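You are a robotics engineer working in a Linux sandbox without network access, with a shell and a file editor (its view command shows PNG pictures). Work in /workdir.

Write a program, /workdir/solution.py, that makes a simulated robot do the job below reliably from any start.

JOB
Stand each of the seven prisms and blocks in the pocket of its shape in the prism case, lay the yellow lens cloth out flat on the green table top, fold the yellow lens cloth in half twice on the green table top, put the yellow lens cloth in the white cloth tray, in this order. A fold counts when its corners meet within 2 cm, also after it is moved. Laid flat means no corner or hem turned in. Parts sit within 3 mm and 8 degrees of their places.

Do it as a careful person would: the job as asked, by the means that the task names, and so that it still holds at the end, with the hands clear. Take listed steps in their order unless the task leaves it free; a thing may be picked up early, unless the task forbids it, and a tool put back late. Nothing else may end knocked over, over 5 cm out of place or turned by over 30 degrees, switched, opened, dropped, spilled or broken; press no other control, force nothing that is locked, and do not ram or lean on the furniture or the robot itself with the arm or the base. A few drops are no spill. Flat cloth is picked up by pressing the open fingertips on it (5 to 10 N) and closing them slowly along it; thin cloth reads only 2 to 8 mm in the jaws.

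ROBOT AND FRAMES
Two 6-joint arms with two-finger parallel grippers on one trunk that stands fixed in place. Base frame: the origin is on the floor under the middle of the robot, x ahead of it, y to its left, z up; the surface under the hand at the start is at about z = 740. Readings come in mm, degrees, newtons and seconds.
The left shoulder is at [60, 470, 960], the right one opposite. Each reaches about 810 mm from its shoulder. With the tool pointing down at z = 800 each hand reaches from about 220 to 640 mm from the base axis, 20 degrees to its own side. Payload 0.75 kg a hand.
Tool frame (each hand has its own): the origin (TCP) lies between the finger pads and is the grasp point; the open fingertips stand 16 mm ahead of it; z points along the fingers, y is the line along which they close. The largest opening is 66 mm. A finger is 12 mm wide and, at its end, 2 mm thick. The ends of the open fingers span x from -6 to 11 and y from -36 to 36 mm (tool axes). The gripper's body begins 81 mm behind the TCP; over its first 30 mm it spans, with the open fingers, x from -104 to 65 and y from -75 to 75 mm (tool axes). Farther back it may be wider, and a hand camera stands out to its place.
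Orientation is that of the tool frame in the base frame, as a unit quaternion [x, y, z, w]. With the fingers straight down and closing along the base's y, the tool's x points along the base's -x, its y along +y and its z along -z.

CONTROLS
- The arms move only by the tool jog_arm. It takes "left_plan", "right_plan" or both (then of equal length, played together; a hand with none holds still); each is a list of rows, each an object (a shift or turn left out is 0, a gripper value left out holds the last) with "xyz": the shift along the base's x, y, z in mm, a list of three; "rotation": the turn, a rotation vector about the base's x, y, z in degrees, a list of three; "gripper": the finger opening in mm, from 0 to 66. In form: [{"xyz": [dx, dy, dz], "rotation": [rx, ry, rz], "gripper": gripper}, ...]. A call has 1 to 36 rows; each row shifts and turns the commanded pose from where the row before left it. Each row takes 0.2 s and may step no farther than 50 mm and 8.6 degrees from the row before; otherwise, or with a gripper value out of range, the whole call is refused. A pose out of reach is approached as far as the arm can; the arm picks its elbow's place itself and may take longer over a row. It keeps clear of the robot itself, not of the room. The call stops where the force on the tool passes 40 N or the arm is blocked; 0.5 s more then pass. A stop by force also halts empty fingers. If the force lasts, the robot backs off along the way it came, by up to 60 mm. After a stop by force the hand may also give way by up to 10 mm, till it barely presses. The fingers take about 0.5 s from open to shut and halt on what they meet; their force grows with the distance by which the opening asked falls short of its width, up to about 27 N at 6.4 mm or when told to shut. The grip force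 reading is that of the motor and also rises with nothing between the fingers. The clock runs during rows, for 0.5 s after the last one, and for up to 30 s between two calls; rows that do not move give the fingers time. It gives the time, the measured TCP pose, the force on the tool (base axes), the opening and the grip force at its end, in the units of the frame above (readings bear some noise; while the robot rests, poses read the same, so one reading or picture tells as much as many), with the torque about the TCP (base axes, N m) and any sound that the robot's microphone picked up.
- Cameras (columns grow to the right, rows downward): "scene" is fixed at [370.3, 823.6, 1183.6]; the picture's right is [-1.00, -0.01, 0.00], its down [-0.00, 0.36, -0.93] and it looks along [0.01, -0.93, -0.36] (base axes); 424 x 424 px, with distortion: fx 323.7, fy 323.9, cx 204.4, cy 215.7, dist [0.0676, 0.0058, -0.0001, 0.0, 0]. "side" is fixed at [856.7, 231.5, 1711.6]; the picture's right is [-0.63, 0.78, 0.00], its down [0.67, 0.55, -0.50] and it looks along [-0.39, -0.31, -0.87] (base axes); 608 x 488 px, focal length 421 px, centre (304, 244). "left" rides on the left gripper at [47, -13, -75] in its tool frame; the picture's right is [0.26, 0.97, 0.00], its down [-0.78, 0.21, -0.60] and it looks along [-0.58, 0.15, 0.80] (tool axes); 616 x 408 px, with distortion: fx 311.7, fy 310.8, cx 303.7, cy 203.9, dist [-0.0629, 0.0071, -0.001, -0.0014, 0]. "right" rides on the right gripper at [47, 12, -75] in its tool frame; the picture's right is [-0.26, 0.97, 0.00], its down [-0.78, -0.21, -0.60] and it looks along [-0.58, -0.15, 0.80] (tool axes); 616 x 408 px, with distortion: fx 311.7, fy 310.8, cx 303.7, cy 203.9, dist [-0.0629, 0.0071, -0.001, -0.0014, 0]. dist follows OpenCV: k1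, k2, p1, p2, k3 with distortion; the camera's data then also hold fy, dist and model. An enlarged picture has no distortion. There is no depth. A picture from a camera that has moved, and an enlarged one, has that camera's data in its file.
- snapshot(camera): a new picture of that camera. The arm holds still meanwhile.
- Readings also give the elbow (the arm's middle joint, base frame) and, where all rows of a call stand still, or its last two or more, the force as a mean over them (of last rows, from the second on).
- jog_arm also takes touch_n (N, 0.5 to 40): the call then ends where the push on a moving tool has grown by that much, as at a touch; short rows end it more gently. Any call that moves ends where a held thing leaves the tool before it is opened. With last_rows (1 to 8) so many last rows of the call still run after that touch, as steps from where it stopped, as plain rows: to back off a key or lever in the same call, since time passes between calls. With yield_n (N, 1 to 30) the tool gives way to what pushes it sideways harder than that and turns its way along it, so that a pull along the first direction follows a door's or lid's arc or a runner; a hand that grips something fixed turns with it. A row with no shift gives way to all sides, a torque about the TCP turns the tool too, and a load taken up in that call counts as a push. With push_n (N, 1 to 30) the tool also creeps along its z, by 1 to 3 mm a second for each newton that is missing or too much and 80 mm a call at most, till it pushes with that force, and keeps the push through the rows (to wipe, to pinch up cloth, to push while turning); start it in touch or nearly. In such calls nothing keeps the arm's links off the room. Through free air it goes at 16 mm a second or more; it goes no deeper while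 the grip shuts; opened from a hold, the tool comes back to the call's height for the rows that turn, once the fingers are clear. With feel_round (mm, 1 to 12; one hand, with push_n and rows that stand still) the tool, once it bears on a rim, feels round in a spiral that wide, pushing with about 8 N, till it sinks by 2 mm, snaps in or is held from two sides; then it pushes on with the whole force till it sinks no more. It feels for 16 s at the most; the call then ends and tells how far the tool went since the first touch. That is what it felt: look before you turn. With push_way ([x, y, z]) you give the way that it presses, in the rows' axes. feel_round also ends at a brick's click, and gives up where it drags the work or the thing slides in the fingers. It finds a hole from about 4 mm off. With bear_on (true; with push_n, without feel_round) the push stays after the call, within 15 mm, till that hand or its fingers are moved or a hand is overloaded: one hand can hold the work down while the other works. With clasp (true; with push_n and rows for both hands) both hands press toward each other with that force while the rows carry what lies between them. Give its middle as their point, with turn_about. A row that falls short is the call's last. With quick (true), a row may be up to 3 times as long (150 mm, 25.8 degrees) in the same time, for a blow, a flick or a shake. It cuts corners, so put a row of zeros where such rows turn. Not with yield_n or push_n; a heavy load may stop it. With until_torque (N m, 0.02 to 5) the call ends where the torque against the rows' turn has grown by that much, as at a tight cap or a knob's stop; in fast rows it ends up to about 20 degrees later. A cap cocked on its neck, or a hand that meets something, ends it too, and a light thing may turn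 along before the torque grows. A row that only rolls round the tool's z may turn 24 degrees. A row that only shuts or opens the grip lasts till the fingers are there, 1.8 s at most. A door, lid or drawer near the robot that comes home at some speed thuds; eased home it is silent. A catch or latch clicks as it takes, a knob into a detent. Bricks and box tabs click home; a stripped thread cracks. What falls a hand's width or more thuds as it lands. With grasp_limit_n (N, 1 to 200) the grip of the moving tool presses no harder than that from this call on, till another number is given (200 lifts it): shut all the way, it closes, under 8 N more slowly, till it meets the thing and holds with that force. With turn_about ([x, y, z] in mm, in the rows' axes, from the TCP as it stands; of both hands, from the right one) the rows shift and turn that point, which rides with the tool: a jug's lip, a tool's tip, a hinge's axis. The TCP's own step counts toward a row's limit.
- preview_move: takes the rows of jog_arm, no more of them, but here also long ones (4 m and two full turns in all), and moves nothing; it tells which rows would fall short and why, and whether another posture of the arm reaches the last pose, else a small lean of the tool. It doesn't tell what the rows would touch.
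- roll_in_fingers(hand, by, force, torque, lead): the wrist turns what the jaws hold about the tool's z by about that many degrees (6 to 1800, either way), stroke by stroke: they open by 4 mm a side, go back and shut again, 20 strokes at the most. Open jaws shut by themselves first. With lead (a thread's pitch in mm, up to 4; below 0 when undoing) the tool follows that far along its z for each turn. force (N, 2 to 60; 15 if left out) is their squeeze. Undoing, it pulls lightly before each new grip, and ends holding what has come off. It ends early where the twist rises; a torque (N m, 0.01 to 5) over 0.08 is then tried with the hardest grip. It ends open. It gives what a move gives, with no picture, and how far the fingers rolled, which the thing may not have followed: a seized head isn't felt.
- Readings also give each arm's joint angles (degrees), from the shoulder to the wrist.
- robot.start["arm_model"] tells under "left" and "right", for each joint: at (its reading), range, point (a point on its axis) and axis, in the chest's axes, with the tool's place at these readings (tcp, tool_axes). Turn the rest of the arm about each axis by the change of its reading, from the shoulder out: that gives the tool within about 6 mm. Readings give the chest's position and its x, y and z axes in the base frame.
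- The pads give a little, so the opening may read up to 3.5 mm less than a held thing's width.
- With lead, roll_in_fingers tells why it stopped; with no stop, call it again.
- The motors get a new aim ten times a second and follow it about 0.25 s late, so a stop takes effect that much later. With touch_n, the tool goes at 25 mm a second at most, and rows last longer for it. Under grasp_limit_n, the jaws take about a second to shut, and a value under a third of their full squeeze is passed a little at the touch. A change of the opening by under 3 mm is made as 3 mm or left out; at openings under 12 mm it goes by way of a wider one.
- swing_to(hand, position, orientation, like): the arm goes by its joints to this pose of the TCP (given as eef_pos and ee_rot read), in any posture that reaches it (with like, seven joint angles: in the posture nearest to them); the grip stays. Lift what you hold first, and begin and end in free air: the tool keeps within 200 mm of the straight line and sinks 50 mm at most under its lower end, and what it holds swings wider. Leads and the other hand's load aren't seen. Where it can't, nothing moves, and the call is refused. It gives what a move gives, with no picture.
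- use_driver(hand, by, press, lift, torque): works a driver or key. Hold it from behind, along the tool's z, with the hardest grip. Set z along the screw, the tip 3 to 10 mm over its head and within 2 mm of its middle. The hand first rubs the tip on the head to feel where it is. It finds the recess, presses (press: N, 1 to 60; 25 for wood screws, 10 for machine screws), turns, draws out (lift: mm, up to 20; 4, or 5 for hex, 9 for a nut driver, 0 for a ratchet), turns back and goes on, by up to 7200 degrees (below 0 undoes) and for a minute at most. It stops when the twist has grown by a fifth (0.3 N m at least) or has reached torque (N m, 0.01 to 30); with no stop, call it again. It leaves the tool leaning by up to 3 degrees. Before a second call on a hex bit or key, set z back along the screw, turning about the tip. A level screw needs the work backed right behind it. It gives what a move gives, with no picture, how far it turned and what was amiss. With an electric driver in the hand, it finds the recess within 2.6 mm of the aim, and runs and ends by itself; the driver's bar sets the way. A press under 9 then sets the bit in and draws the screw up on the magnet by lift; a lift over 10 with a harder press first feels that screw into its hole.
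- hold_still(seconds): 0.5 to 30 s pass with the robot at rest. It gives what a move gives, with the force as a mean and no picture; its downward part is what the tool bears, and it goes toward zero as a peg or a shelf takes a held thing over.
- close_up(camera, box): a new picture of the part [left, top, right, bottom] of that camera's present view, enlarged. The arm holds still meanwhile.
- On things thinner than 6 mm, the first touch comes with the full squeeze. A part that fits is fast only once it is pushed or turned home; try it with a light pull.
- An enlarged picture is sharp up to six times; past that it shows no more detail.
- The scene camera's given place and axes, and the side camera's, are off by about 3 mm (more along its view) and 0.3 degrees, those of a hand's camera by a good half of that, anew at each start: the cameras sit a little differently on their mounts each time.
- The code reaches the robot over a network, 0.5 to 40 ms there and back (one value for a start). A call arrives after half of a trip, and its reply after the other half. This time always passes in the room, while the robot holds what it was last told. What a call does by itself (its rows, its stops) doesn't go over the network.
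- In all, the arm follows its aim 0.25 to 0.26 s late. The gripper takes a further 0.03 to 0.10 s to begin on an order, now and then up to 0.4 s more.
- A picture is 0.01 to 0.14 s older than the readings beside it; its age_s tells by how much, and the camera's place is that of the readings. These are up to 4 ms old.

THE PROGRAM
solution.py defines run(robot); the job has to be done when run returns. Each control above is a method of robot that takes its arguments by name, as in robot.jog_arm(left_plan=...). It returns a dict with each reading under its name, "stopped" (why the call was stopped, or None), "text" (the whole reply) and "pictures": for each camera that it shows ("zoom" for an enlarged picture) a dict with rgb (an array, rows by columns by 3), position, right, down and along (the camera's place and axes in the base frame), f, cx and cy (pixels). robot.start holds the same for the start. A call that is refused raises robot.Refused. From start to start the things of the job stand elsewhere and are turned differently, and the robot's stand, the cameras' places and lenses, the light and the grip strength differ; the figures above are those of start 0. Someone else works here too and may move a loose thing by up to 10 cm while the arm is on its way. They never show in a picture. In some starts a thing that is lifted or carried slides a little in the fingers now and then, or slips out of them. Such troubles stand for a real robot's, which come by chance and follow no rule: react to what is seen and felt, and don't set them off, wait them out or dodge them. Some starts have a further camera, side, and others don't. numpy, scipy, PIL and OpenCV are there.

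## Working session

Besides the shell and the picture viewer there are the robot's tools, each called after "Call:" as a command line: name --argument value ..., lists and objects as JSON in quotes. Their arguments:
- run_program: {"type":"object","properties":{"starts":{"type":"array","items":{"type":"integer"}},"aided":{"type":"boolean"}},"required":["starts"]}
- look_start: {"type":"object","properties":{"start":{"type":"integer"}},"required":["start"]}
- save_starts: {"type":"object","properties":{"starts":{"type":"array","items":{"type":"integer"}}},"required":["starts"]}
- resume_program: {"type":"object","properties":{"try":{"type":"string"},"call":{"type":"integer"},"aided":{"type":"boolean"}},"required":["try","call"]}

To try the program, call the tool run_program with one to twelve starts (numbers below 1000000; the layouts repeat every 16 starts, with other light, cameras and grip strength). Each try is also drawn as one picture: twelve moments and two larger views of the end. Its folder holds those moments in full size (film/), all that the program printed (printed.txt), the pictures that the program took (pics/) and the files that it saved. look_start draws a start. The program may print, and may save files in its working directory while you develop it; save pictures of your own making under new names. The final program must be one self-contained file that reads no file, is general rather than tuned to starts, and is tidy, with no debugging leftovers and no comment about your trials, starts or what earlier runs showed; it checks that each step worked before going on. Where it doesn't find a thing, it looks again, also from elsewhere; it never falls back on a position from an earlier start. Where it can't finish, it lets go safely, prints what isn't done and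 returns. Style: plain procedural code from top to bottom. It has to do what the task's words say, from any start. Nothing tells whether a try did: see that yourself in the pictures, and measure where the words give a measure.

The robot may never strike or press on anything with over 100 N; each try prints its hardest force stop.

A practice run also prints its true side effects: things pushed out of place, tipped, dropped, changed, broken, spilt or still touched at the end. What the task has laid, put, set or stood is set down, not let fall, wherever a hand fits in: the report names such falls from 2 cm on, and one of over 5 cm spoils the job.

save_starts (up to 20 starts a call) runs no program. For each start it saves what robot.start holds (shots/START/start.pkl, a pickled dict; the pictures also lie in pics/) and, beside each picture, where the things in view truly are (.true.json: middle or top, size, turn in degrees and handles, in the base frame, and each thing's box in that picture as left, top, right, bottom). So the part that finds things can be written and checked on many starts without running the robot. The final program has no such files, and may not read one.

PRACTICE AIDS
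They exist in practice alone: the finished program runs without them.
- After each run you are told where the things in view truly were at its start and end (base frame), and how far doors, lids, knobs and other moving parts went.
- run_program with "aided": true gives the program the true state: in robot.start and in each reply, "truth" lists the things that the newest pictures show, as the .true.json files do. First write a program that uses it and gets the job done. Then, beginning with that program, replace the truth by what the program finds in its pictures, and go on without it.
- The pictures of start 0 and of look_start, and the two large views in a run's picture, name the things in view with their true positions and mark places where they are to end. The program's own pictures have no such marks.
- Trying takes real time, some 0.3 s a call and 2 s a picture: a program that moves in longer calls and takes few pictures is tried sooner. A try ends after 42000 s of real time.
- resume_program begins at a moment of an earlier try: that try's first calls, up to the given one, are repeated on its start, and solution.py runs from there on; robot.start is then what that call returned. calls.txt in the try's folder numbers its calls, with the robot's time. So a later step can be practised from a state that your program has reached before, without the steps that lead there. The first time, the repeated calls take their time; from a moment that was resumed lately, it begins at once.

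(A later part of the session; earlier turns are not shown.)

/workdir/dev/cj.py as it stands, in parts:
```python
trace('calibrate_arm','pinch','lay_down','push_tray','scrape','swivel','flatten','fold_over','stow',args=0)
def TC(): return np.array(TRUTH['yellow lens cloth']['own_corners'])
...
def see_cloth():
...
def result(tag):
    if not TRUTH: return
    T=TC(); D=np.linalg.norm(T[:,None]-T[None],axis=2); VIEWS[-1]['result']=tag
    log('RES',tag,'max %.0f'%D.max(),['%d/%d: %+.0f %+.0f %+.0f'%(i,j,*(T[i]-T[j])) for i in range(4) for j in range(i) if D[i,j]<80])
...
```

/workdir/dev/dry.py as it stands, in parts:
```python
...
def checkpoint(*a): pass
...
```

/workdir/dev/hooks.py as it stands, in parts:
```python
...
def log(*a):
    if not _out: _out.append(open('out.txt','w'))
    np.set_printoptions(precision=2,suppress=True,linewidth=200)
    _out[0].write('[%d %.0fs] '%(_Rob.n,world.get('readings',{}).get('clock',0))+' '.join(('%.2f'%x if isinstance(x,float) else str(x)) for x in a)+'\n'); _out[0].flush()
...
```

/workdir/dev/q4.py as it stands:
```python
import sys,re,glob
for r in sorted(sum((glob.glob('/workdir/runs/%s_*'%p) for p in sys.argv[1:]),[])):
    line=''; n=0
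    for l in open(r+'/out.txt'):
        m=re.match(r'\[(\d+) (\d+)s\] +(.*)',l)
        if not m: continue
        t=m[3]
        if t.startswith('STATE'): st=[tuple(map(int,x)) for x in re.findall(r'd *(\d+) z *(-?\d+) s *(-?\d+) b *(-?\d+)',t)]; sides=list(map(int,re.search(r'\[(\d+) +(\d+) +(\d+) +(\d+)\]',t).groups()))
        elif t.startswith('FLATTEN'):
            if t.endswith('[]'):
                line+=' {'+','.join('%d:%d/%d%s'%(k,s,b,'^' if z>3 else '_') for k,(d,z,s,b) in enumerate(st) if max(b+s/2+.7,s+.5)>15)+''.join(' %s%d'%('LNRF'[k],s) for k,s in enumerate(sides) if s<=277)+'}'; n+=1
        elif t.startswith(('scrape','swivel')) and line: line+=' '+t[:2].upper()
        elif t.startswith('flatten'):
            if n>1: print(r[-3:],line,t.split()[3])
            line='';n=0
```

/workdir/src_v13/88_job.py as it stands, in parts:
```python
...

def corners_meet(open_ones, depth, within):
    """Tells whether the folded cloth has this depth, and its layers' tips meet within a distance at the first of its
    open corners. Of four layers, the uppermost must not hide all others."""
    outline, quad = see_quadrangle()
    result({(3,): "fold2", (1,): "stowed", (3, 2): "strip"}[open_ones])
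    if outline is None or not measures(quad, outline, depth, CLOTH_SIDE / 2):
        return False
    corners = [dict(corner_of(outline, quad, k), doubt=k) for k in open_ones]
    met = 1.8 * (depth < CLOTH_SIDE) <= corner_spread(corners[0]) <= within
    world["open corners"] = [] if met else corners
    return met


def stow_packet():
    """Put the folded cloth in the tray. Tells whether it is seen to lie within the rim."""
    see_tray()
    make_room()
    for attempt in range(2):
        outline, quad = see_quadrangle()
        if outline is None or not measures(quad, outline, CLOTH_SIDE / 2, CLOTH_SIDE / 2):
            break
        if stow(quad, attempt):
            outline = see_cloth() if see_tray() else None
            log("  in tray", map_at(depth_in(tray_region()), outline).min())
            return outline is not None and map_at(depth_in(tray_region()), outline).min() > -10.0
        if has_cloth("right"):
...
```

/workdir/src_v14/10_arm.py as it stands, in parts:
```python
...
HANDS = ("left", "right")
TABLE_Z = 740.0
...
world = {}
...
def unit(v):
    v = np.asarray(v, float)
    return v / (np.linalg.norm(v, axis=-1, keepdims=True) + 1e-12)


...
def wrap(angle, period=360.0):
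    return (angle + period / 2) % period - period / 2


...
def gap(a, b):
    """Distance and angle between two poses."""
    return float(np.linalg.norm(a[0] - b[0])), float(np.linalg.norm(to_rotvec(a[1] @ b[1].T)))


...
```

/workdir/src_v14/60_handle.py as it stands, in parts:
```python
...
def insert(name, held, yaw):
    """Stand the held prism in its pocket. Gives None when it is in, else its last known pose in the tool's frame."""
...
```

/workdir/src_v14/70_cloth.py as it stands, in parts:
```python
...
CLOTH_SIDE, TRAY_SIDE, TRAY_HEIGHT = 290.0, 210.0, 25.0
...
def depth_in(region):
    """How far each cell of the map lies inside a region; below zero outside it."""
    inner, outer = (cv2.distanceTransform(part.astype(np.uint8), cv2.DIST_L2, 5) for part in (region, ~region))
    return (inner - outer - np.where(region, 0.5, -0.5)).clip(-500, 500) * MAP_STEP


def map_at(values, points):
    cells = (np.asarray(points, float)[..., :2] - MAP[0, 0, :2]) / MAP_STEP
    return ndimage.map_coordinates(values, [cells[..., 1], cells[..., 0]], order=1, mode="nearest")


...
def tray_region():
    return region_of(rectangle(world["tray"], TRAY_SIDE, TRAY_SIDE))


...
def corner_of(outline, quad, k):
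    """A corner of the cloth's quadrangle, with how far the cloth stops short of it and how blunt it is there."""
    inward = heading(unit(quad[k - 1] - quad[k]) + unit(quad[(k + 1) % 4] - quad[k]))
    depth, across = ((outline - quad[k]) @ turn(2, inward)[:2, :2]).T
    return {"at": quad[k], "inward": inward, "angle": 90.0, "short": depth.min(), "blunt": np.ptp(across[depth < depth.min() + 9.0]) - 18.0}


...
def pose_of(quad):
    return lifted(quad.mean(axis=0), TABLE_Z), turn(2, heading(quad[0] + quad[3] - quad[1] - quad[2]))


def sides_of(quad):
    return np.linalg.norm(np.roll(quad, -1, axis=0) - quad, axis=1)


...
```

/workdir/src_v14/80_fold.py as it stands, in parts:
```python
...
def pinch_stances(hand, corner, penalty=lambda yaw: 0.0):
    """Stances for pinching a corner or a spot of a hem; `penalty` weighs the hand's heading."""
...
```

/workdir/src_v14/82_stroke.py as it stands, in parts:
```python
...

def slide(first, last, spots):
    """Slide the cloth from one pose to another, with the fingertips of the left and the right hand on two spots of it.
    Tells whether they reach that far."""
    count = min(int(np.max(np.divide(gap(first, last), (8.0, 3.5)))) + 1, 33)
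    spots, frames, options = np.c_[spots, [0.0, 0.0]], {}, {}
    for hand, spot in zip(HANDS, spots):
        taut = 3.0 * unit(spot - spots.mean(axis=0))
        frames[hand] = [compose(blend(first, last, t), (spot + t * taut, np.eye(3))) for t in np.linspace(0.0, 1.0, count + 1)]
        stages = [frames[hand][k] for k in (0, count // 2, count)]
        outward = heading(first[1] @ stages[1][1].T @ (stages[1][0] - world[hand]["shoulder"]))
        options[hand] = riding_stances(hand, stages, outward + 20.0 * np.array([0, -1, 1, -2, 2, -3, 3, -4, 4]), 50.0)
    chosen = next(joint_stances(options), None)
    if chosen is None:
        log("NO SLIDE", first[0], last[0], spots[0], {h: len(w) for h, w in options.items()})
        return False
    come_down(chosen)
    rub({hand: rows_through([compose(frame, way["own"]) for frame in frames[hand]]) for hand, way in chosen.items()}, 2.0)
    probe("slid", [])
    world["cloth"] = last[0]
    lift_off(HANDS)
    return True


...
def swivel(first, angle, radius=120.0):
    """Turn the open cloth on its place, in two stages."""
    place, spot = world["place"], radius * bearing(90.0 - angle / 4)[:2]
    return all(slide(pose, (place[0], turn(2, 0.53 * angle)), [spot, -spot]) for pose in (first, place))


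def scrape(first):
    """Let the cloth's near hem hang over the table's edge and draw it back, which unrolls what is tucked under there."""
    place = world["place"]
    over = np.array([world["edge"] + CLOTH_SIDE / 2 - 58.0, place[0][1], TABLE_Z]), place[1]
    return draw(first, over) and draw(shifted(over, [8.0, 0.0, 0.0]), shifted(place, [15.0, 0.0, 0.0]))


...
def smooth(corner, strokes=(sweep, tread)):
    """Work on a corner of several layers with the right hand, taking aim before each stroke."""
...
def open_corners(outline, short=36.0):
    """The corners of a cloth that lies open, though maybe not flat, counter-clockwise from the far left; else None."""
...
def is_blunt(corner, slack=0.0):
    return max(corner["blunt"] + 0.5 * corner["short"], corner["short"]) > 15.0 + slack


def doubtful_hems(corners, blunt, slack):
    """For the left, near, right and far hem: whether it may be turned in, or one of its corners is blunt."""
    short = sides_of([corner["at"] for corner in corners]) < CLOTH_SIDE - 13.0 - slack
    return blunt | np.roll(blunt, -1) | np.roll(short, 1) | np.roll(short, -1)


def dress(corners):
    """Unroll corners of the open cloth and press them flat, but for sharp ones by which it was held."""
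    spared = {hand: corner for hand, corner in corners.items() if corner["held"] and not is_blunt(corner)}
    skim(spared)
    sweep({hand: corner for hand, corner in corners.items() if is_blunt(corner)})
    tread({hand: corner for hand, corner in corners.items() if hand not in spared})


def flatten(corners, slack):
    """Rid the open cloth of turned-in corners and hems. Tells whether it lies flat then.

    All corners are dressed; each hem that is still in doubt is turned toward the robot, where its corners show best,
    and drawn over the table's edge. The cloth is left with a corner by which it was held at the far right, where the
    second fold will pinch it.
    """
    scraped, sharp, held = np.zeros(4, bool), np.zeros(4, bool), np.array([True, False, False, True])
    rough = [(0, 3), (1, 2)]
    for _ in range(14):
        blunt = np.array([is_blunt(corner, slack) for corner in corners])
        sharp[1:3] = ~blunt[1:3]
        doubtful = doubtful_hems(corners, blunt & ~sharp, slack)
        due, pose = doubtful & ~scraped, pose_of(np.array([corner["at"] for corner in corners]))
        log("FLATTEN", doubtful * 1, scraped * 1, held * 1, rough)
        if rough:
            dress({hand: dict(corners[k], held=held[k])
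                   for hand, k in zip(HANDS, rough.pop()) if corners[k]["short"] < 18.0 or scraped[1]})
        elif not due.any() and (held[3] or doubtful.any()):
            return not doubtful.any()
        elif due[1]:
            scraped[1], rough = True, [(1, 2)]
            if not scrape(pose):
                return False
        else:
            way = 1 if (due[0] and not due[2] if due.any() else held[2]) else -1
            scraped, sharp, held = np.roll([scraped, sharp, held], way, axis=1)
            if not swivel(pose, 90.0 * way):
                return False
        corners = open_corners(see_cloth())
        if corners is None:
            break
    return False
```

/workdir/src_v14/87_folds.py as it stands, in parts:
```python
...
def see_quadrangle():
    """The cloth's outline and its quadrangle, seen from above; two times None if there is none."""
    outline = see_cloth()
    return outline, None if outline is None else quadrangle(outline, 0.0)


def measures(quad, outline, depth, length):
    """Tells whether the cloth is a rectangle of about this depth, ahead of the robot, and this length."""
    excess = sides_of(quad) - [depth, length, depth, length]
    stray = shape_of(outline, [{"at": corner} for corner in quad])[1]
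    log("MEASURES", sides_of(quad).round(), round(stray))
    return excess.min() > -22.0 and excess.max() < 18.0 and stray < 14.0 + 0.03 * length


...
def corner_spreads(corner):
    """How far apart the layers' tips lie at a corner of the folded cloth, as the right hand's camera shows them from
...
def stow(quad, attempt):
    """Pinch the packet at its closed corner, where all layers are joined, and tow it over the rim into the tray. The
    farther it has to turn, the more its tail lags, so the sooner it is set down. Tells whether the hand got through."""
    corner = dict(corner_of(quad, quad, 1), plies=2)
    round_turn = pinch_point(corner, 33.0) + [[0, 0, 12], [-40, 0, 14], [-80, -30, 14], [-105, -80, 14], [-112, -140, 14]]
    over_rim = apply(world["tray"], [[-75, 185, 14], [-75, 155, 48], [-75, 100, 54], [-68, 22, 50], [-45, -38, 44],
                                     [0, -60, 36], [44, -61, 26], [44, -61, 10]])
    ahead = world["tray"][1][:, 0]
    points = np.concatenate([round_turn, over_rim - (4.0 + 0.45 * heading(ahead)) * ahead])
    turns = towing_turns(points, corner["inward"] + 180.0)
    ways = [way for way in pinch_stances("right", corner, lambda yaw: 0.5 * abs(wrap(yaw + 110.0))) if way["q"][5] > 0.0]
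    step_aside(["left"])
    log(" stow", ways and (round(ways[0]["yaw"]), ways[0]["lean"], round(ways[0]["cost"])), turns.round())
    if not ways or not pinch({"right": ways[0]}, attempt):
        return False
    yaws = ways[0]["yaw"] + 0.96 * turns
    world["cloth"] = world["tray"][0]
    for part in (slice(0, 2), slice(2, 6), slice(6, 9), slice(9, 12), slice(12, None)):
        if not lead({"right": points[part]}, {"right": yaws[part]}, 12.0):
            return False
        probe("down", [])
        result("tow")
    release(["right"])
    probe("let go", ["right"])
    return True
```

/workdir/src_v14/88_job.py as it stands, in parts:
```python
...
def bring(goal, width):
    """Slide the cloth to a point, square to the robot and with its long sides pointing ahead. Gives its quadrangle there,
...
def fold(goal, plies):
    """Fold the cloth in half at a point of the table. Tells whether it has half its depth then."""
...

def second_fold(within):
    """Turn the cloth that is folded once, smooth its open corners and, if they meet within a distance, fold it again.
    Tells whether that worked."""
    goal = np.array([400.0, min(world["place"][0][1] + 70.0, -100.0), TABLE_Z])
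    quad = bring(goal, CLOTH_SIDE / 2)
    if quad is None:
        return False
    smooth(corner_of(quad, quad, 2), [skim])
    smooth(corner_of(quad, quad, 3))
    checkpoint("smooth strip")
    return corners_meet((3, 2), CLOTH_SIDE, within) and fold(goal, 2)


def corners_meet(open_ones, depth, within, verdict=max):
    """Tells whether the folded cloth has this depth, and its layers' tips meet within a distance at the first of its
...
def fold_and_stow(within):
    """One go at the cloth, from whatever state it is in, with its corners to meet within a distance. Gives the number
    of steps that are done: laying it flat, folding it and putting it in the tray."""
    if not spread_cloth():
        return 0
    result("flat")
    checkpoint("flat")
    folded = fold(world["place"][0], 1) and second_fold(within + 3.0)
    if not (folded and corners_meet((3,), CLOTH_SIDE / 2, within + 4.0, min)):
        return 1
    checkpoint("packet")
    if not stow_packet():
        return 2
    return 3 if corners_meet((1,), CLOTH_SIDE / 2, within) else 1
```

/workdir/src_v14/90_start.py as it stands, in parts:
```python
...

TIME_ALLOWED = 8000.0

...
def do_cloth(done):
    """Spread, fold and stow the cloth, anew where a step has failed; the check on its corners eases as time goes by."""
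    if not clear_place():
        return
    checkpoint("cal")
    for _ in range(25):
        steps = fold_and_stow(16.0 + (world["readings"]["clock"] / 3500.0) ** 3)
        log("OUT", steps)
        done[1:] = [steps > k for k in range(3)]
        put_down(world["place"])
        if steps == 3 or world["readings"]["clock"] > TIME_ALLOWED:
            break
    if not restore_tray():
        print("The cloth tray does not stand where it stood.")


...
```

```bash
cd /workdir && python3 - <<'E'
import sys; sys.path.insert(0,'dev'); from ed import F
f=F('src/82_stroke.py')
f.rep('''def slide(first, last, spots):
    """Slide the cloth from one pose to another, with the fingertips of the left and the right hand on two spots of it.
    Tells whether they reach that far."""
    count = min(int(np.max(np.divide(gap(first, last), (8.0, 3.5)))) + 1, 33)
''','''def slide(first, last, spots, spread=3.0):
    """Slide the cloth from one pose to another, with the fingertips of the left and the right hand on two spots of it,
    each drawing it outward by `spread`. Tells whether they reach that far."""
    count = min(int(np.max(np.divide([*gap(first, last), spread], (8.0, 3.5, 3.0)))) + 1, 33)
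''')
f.rep('taut = 3.0 * unit(spot','taut = spread * unit(spot')
f.rep('[spot, -spot]) for pose','[spot, -spot], 6.0) for pose')
f.rep('''def scrape(first):''','''def tauten(quad):
    """Draw the open cloth's sides apart where it is narrowest, which levels a ridge between them."""
    pose, (_, near, _, far) = pose_of(quad), sides_of(quad)
    ahead, spread = np.clip(5.0 * (near - far), -70.0, 85.0), (CLOTH_SIDE - min(near, far)) / 2 + 5.0
    return any(slide(pose, pose, [(x, 100.0), (x, -100.0)], spread) for x in (ahead, ahead / 2, 0.0))


def scrape(first):''')
f.set('doubtful_hems','''def doubtful_hems(blunt, short):
    """For the left, near, right and far hem: whether one of its corners is blunt or a side next to it is short."""
    return blunt | np.roll(blunt, -1) | np.roll(short, 1) | np.roll(short, -1)
''')
f.set('flatten','''def flatten(corners, slack):
    """Rid the open cloth of ridges and of turned-in corners and hems. Tells whether it lies flat then.

    All corners are dressed; each hem that is still in doubt is turned toward the robot, where its corners show best,
    and drawn over the table's edge. The cloth is left with a corner by which it was held at the far right, where the
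    second fold will pinch it.
    """
    scraped, sharp, held = np.zeros(4, bool), np.zeros(4, bool), np.array([True, False, False, True])
    rough, taut = [(0, 3), (1, 2)], False
    for _ in range(18):
        quad = np.array([corner["at"] for corner in corners])
        blunt = np.array([is_blunt(corner, slack + 3.0) for corner in corners])
        sharp[1:3], short = ~blunt[1:3], sides_of(quad) < CLOTH_SIDE - 13.0 - slack
        doubtful = doubtful_hems(blunt & ~sharp, short)
        due = doubtful & ~scraped
        log("FLATTEN", doubtful * 1, scraped * 1, held * 1, rough)
        if rough:
            dress({hand: dict(corners[k], held=held[k])
                   for hand, k in zip(HANDS, rough.pop()) if corners[k]["short"] < 18.0 or scraped[1]})
        elif short[1::2].any() and not taut:
            tauten(quad)
            taut = True
        elif not due.any() and (held[3] or doubtful.any()):
            return not doubtful.any()
        elif due[1]:
            scraped[1], rough = True, [(1, 2)]
            if not scrape(pose_of(quad)):
                return False
        else:
            way, taut = 1 if (due[0] and not due[2] if due.any() else held[2]) else -1, False
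            scraped, sharp, held = np.roll([scraped, sharp, held], way, axis=1)
            if not swivel(pose_of(quad), 90.0 * way):
                return False
        corners = open_corners(see_cloth())
        if corners is None:
            break
    return False
''')
f=F('src/87_folds.py')
f.rep('''    ways = [way for way in pinch_stances("right", corner, lambda yaw: 0.5 * abs(wrap(yaw + 110.0))) if way["q"][5] > 0.0]
''','''    ways = pinch_stances("right", corner, lambda yaw: 0.5 * abs(wrap(yaw + 110.0)))
    ways = sorted((way for way in ways if way["q"][5] > 0.0), key=lambda way: way["cost"] + 0.4 * abs(way["lean"]))
''')
f=F('src/88_job.py')
f.set('second_fold','''def second_fold(within):
    """Turn the cloth that is folded once, smooth its open corners and fold it again. Tells whether its corners meet
    within about a distance, before and after."""
    goal = np.array([400.0, min(world["place"][0][1] + 70.0, -100.0), TABLE_Z])
    quad = bring(goal, CLOTH_SIDE / 2)
    if quad is None:
        return False
    smooth(corner_of(quad, quad, 2), [skim])
    smooth(corner_of(quad, quad, 3))
    checkpoint("smooth strip")
    return touch_up((3, 2), CLOTH_SIDE, within + 1.5) and fold(goal, 2) and touch_up((3,), CLOTH_SIDE / 2, within + 3.0)
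''')
f.set('corners_meet','''def corners_meet(open_ones, depth, within):
    """Tells whether the folded cloth has this depth, and its layers' tips meet within a distance at the first of its
    open corners. Of four layers, the uppermost must not hide all others; what the tray's rim may hide is allowed for."""
    (outline, quad), world["open corners"] = see_quadrangle(), []
    result({(3,): "fold2", (1,): "stowed", (3, 2): "strip"}[open_ones])
    if outline is None or not measures(quad, outline, depth, CLOTH_SIDE / 2):
        return False
    corners = [dict(corner_of(outline, quad, k), doubt=k) for k in open_ones]
    spreads, from_rim = corner_spreads(corners[0]), abs(map_at(depth_in(tray_region()), quad)[open_ones[0]])
    log("RIM", from_rim)
    if np.mean(spreads) + np.clip(17.0 - from_rim, 0.0, 7.0) <= within and (depth == CLOTH_SIDE or max(spreads) > 1.8):
        return True
    world["open corners"] = corners
    return False


def touch_up(open_ones, depth, within):
    """Smooth an open corner once more unless its tips lie close together. Tells whether they meet within a distance."""
    if corners_meet(open_ones, depth, 12.0):
        return True
    if not world["open corners"]:
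        return False
    smooth(world["open corners"][0])
    return corners_meet(open_ones, depth, within)
''')
f.rep('''    folded = fold(world["place"][0], 1) and second_fold(within + 3.0)
    if not (folded and corners_meet((3,), CLOTH_SIDE / 2, within + 4.0, min)):
''','''    if not (fold(world["place"][0], 1) and second_fold(within)):
''')
f=F('src/90_start.py')
f.rep('16.0 + (world["readings"]["clock"] / 3500.0) ** 3','16.0 + (world["readings"]["clock"] / 5500.0) ** 4').rep('TIME_ALLOWED = 8000.0','TIME_ALLOWED = 11000.0')
E
sed -i "s/'scrape','swivel','flatten'/'scrape','swivel','tauten','flatten'/" dev/cj.py; sed -i "s/('scrape','swivel')/('scrape','swivel','tauten')/" dev/q4.py dev/sp2.py
grep -E "OUT 2" -B22 runs/118_start144/out.txt | cut -c1-200 | head -40; grep -B12 "verdict False true 13" runs/118_start153/out.txt | cut -c1-220
```

```text
[963 1752s]    verdict True true 11
[966 1754s] SEE area 0.24 [140. 145. 141. 139.] 5.31 ([[561, -195, 746], [562, -192, 745], [561, -192, 753], [557, -192, 755]], 0.26, 760.0)
[966 1754s] RES fold2 max 11 ['1/0: +1 +3 -1', '2/0: +0 +3 +7', '2/1: -1 +0 +8', '3/0: -4 +3 +9', '3/1: -5 +0 +10', '3/2: -4 +0 +2']
[966 1754s] MEASURES [145. 150. 146. 143.] 3
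[966 1754s]    verdict True true 11
[969 1760s] SPREAD packet 40 tips 3 est [10.] true 11/5
[971 1763s] SPREAD packet 5 tips 4 est [10.] true 11/5
[971 1763s] corners_meet () -> True open 65.9 65.9
[971 1763s] CHECKPOINT packet 971
[976 1772s] SEE area 0.24 [139. 146. 141. 137.] 5.38 ([[561, -195, 746], [562, -192, 745], [561, -192, 753], [557, -192, 755]], 0.26, 760.0)
[976 1772s] MEASURES [145. 149. 146. 144.] 3
[976 1772s]    verdict True true 11
[977 1776s]  stow (-114, 0, 28) [  0.  12.  34.  59.  84. 110. 116. 123. 131. 141. 161. 181. 181.]
[979 1781s]  inspect {'r': ([406.0, -61.0], [405.0, -64.0], -114, 0, 28)}
[984 1789s] EARLY 65.90 5.50
[985 1789s] STOPPED jog_arm stopped in row 1 (right hand): the held thing left the tool; the commanded pose is now the measured one
[985 1791s] PINCH r 2 13 off 15 lean 0 ang 90 r 532 k3 d198 z14 open 3.90 touch [32.  6.] pin [28.  8.]
[985 1791s]     pinch () -> True open 65.9 3.9
[986 1793s] RES tow max 11 ['1/0: +0 +3 -1', '2/0: -2 +3 +8', '2/1: -2 +0 +9', '3/0: -7 +3 +8', '3/1: -7 +0 +9', '3/2: -5 +0 +0']
[987 1793s] STOPPED jog_arm stopped in row 13 (right hand): the held thing left the tool; the commanded pose is now the measured one
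[987 1797s]   stow () -> False open 65.9 3.9
[987 1797s] stow_packet () -> False open 65.9 3.9
[987 1797s] OUT 2
[800 1389s] CHECKPOINT brought1 800
[800 1389s]  fold {'l': (-152, 15, (30, 15), 12), 'r': (132, 15, (30, 15), 5)}
[803 1393s]  inspect {'l': ([284.0, 147.0], [285.0, 139.0], -152, 15, 12), 'r': ([273.0, -139.0], [278.0, -143.0], 132, 15, 5)}
[807 1401s] PINCH l 1 9 off -15 lean 15 ang 90 r 400 k1 d1 z11 open 1.70 touch [24. -7.] pin [29. -8.]
[807 1401s] PINCH r 1 9 off 0 lean 15 ang 90 r 393 k2 d5 z0 open 1.70 touch [27.  3.] pin [30.  4.]
[807 1401s]   pinch () -> True open 1.7 1.7
[809 1406s]   aim left [0. 0.] True
[810 1406s]   aim right [4. 1.] True
[816 1416s]   REL let go  |l 0:+0 +3 z0 1:-2 +4 z1 |r 2:-9 -18 z4 3:-4 -6 z0
[816 1416s] fold_over () -> True open 16.5 15.7
[819 1420s] SEE area 0.42 [116. 298. 129. 283.] 11.34 ([[574, 135, 741], [577, 136, 742], [587, -149, 745], [575, -153, 741]], 0.47, 774.0)
[819 1420s] MEASURES [117. 293. 146. 287.] 13
[819 1420s]    verdict False true 13
```

```bash
cd /workdir && wc -l src/*.py && cat src/88_job.py src/90_start.py
```

```text
   206 src/10_arm.py
   192 src/20_move.py
   133 src/30_see.py
   171 src/40_case.py
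    76 src/45_calibrate.py
   221 src/50_prisms.py
   500 src/60_handle.py
   264 src/70_cloth.py
   358 src/80_fold.py
   235 src/82_stroke.py
   129 src/85_spread.py
   207 src/87_folds.py
   167 src/88_job.py
    74 src/90_start.py
  2933 total


def see_tray():
    """Find the tray anew, where it was or elsewhere. Tells whether it was found."""
    views = []
    for spot in (world["tray"][0], (420, -250), (420, -500), (420, 30)):
        views += watch(spot)
        found = find_tray(views)
        if found:
            world["tray"] = found
            return True
    return False


def shift_tray(travel):
    """Push the tray along the table and look where it has got to."""
    step_aside(["left"])
    push_tray(travel)
    world["tray"] = shifted(world["tray"], travel)
    see_tray()
    log("tray", world["tray"][0], heading(world["tray"][1][:, 0]))


def restore_tray():
    """Push the tray back to where it stood. Tells whether it stands there."""
    see_tray()
    for _ in range(3):
        travel = world["tray's home"] - world["tray"][0]
        if abs(travel[1]) > 15.0:
            shift_tray(travel)
    return np.linalg.norm(world["tray's home"] - world["tray"][0]) < 45.0


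def clear_place():
    """Push the tray aside and choose a place for the flat cloth. Tells whether the tray was found."""
    views = watch((420, -350)) + watch((420, 30))
    cloth, green, seen = chart(views)
    world.update(tray=find_tray(views), cloth=MAP[cloth].mean(axis=0) if cloth.any() else np.array([580.0, -300.0, TABLE_Z]))
    if world["tray"] is None:
        world["tray"] = np.array([420.0, -400.0, TABLE_Z]), np.eye(3)
        if not see_tray():
            return False
    vacated = region_of(rectangle(world["tray"], TRAY_SIDE + 50.0, TRAY_SIDE + 50.0))
    room = depth_in(ndimage.binary_closing(green | cloth | vacated | ~seen, np.ones((3, 3))))
    on_table = (green | cloth)[150:450, :70].sum(axis=0) > 0.3 * seen[150:450, :70].sum(axis=0)
    world.update({"place": choose_place(room), "edge": MAP[0, :70, 0][~on_table].max(initial=150.0) + 3.0, "tray's home": world["tray"][0]})
    log("edge", world["edge"])
    log("place", world["place"][0], heading(world["place"][1][:, 0]), "tray", world["tray"][0], heading(world["tray"][1][:, 0]))
    make_room()
    return True


def make_room():
    """Push the tray to the right of the cloth's place, if it does not stand there."""
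    border = world["place"][0][1] - CLOTH_SIDE / 2 - 155.0
    for _ in range(3):
        x, excess = world["tray"][0][0], rectangle(world["tray"], TRAY_SIDE, TRAY_SIDE)[:, 1].max() - border
        if excess > 12.0:
            shift_tray(np.array([np.clip(x, 370.0, 420.0) - x, -excess, 0.0]))


def bring(goal, width):
    """Slide the cloth to a point, square to the robot and with its long sides pointing ahead. Gives its quadrangle there,
    or None if it has not got its full depth and this width then."""
    for attempt in range(5):
        outline, quad = see_quadrangle()
        if outline is None:
            return None
        here, (depth, across, _, _) = pose_of(quad), sides_of(quad)
        there, off = (goal, turn(2, -90.0 * (across > 1.3 * depth))), here[0] - goal
        near = -15.0 < off[0] < 22.0 and abs(off[1]) < 24.0 and reach_to("left", quad[0]) < 706.0
        if attempt == 4 or (near and gap(here, there)[1] < 9.0):
            break
        if width == CLOTH_SIDE:
            draw(here, there)
        else:
            spots, halfway = np.outer([1, -1], (-40.0, 90.0) if across > depth else (0.0, 52.0)), blend(here, there, 0.5)
            if not slide(here, there, spots) and slide(here, halfway, spots):
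                slide(halfway, there, spots)
    return quad if measures(quad, outline, CLOTH_SIDE, width) else None


def fold(goal, plies):
    """Fold the cloth in half at a point of the table. Tells whether it has half its depth then."""
    for attempt in range(4):
        quad = bring(goal, CLOTH_SIDE / plies)
        result("brought")
        checkpoint("brought%d" % plies)
        if quad is None:
            return False
        if fold_over([corner_of(quad, quad, k) for k in range(4)], plies, attempt):
            break
        if any(map(has_cloth, HANDS)):
            return False
    outline, quad = see_quadrangle()
    return outline is not None and measures(quad, outline, CLOTH_SIDE / 2, CLOTH_SIDE / plies)


def second_fold(within):
    """Turn the cloth that is folded once, smooth its open corners and fold it again. Tells whether its corners meet
    within about a distance, before and after."""
    goal = np.array([400.0, min(world["place"][0][1] + 70.0, -100.0), TABLE_Z])
    quad = bring(goal, CLOTH_SIDE / 2)
    if quad is None:
        return False
    smooth(corner_of(quad, quad, 2), [skim])
    smooth(corner_of(quad, quad, 3))
    checkpoint("smooth strip")
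    return touch_up((3, 2), CLOTH_SIDE, within + 1.5) and fold(goal, 2) and touch_up((3,), CLOTH_SIDE / 2, within + 3.0)


def corners_meet(open_ones, depth, within):
    """Tells whether the folded cloth has this depth, and its layers' tips meet within a distance at the first of its
    open corners. Of four layers, the uppermost must not hide all others; what the tray's rim may hide is allowed for."""
    (outline, quad), world["open corners"] = see_quadrangle(), []
    result({(3,): "fold2", (1,): "stowed", (3, 2): "strip"}[open_ones])
    if outline is None or not measures(quad, outline, depth, CLOTH_SIDE / 2):
        return False
    corners = [dict(corner_of(outline, quad, k), doubt=k) for k in open_ones]
    spreads, from_rim = corner_spreads(corners[0]), abs(map_at(depth_in(tray_region()), quad)[open_ones[0]])
    log("RIM", from_rim)
    if np.mean(spreads) + np.clip(17.0 - from_rim, 0.0, 7.0) <= within and (depth == CLOTH_SIDE or max(spreads) > 1.8):
        return True
    world["open corners"] = corners
    return False


def touch_up(open_ones, depth, within):
    """Smooth an open corner once more unless its tips lie close together. Tells whether they meet within a distance."""
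    if corners_meet(open_ones, depth, 12.0):
        return True
    if not world["open corners"]:
        return False
    smooth(world["open corners"][0])
    return corners_meet(open_ones, depth, within)


def stow_packet():
    """Put the folded cloth in the tray. Tells whether it is seen to lie within the rim."""
    see_tray()
    make_room()
    for attempt in range(2):
        outline, quad = see_quadrangle()
        if outline is None or not measures(quad, outline, CLOTH_SIDE / 2, CLOTH_SIDE / 2):
            break
        if stow(quad, attempt):
            outline = see_cloth() if see_tray() else None
            log("  in tray", map_at(depth_in(tray_region()), outline).min())
            return outline is not None and map_at(depth_in(tray_region()), outline).min() > -10.0
        if has_cloth("right"):
            break
    return False


def fold_and_stow(within):
    """One go at the cloth, from whatever state it is in, with its corners to meet within a distance. Gives the number
    of steps that are done: laying it flat, folding it and putting it in the tray."""
    if not spread_cloth():
        return 0
    result("flat")
    checkpoint("flat")
    if not (fold(world["place"][0], 1) and second_fold(within)):
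        return 1
    checkpoint("packet")
    if not stow_packet():
        return 2
    return 3 if corners_meet((1,), CLOTH_SIDE / 2, within) else 1


# ---------------------------------------------------------------- the job

TIME_ALLOWED = 11000.0


def wake_up(robot):
    start = robot.start
    world.update(robot=robot, sightings=[], stay=0, case=None, loose={}, seated={}, missed=[],
                 lenses={camera: as_view(picture) for camera, picture in start["pictures"].items()})
    for hand in HANDS:
        shoulder = np.array(start["arm_model"][hand]["point"][1]) + [0.0, 0.0, start["chest position"][2]]
        world[hand] = {"shoulder": shoulder, "calibration": np.zeros(len(CALIBRATION_SPREAD)), "slack": np.zeros(6)}
        world[hand]["q"] = read_joints(hand, start)
        world[hand]["mount"] = compose(inverse(tool(hand)), world["lenses"][hand]["pose"])
    take_readings(start)


def get_ready():
    """Find the case and calibrate both arms on it. Tells whether it was found."""
    if not locate_case():
        return False
    for k, hand in enumerate(HANDS):
        step_aside([HANDS[1 - k]])
        if not calibrate_arm(hand, HANDS[:k + 1]) and locate_case():
            calibrate_arm(hand, HANDS[:k + 1])
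    step_aside(["right"])
    return True


def do_cloth(done):
    """Spread, fold and stow the cloth, anew where a step has failed; the check on its corners eases as time goes by."""
    if not clear_place():
        return
    checkpoint("cal")
    for _ in range(25):
        steps = fold_and_stow(16.0 + (world["readings"]["clock"] / 5500.0) ** 4)
        log("OUT", steps)
        done[1:] = [steps > k for k in range(3)]
        put_down(world["place"])
        if steps == 3 or world["readings"]["clock"] > TIME_ALLOWED:
            break
    if not restore_tray():
        print("The cloth tray does not stand where it stood.")


def clear_hands():
    """Lower what a hand still holds till it touches, let go of it and take both hands up."""
    for hand in HANDS:
        if opening(hand) > 0.8 and world["readings"][hand + "_gripper_force"] > 4.0:
            move({hand: [shifted(tool(hand), (TABLE_Z + 8.0 - tip(hand)[2]) * UP)]}, 5.0, touch_n=15.0)
            release([hand], opening(hand) + 16.0)
        move({hand: [shifted(tool(hand), max(0.0, TABLE_Z + 70.0 - tip(hand)[2]) * UP)]}, 15.0)
    step_aside(HANDS)


def run(robot):
    steps = ("standing all prisms and blocks in their pockets", "laying the cloth out flat",
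             "folding the cloth twice with its corners meeting", "putting the cloth in the tray")
    done = [False] * len(steps)
    wake_up(robot)
    try:
        if get_ready():
            checkpoint("ready")
            done[0] = stand_prisms()
            checkpoint("prisms")
            do_cloth(done)
    except robot.Refused as refusal:
        print("The robot refused a move:", refusal)
    finally:
        clear_hands()
    for step in itertools.compress(steps, np.logical_not(done)):
        print("Not done:", step)
```

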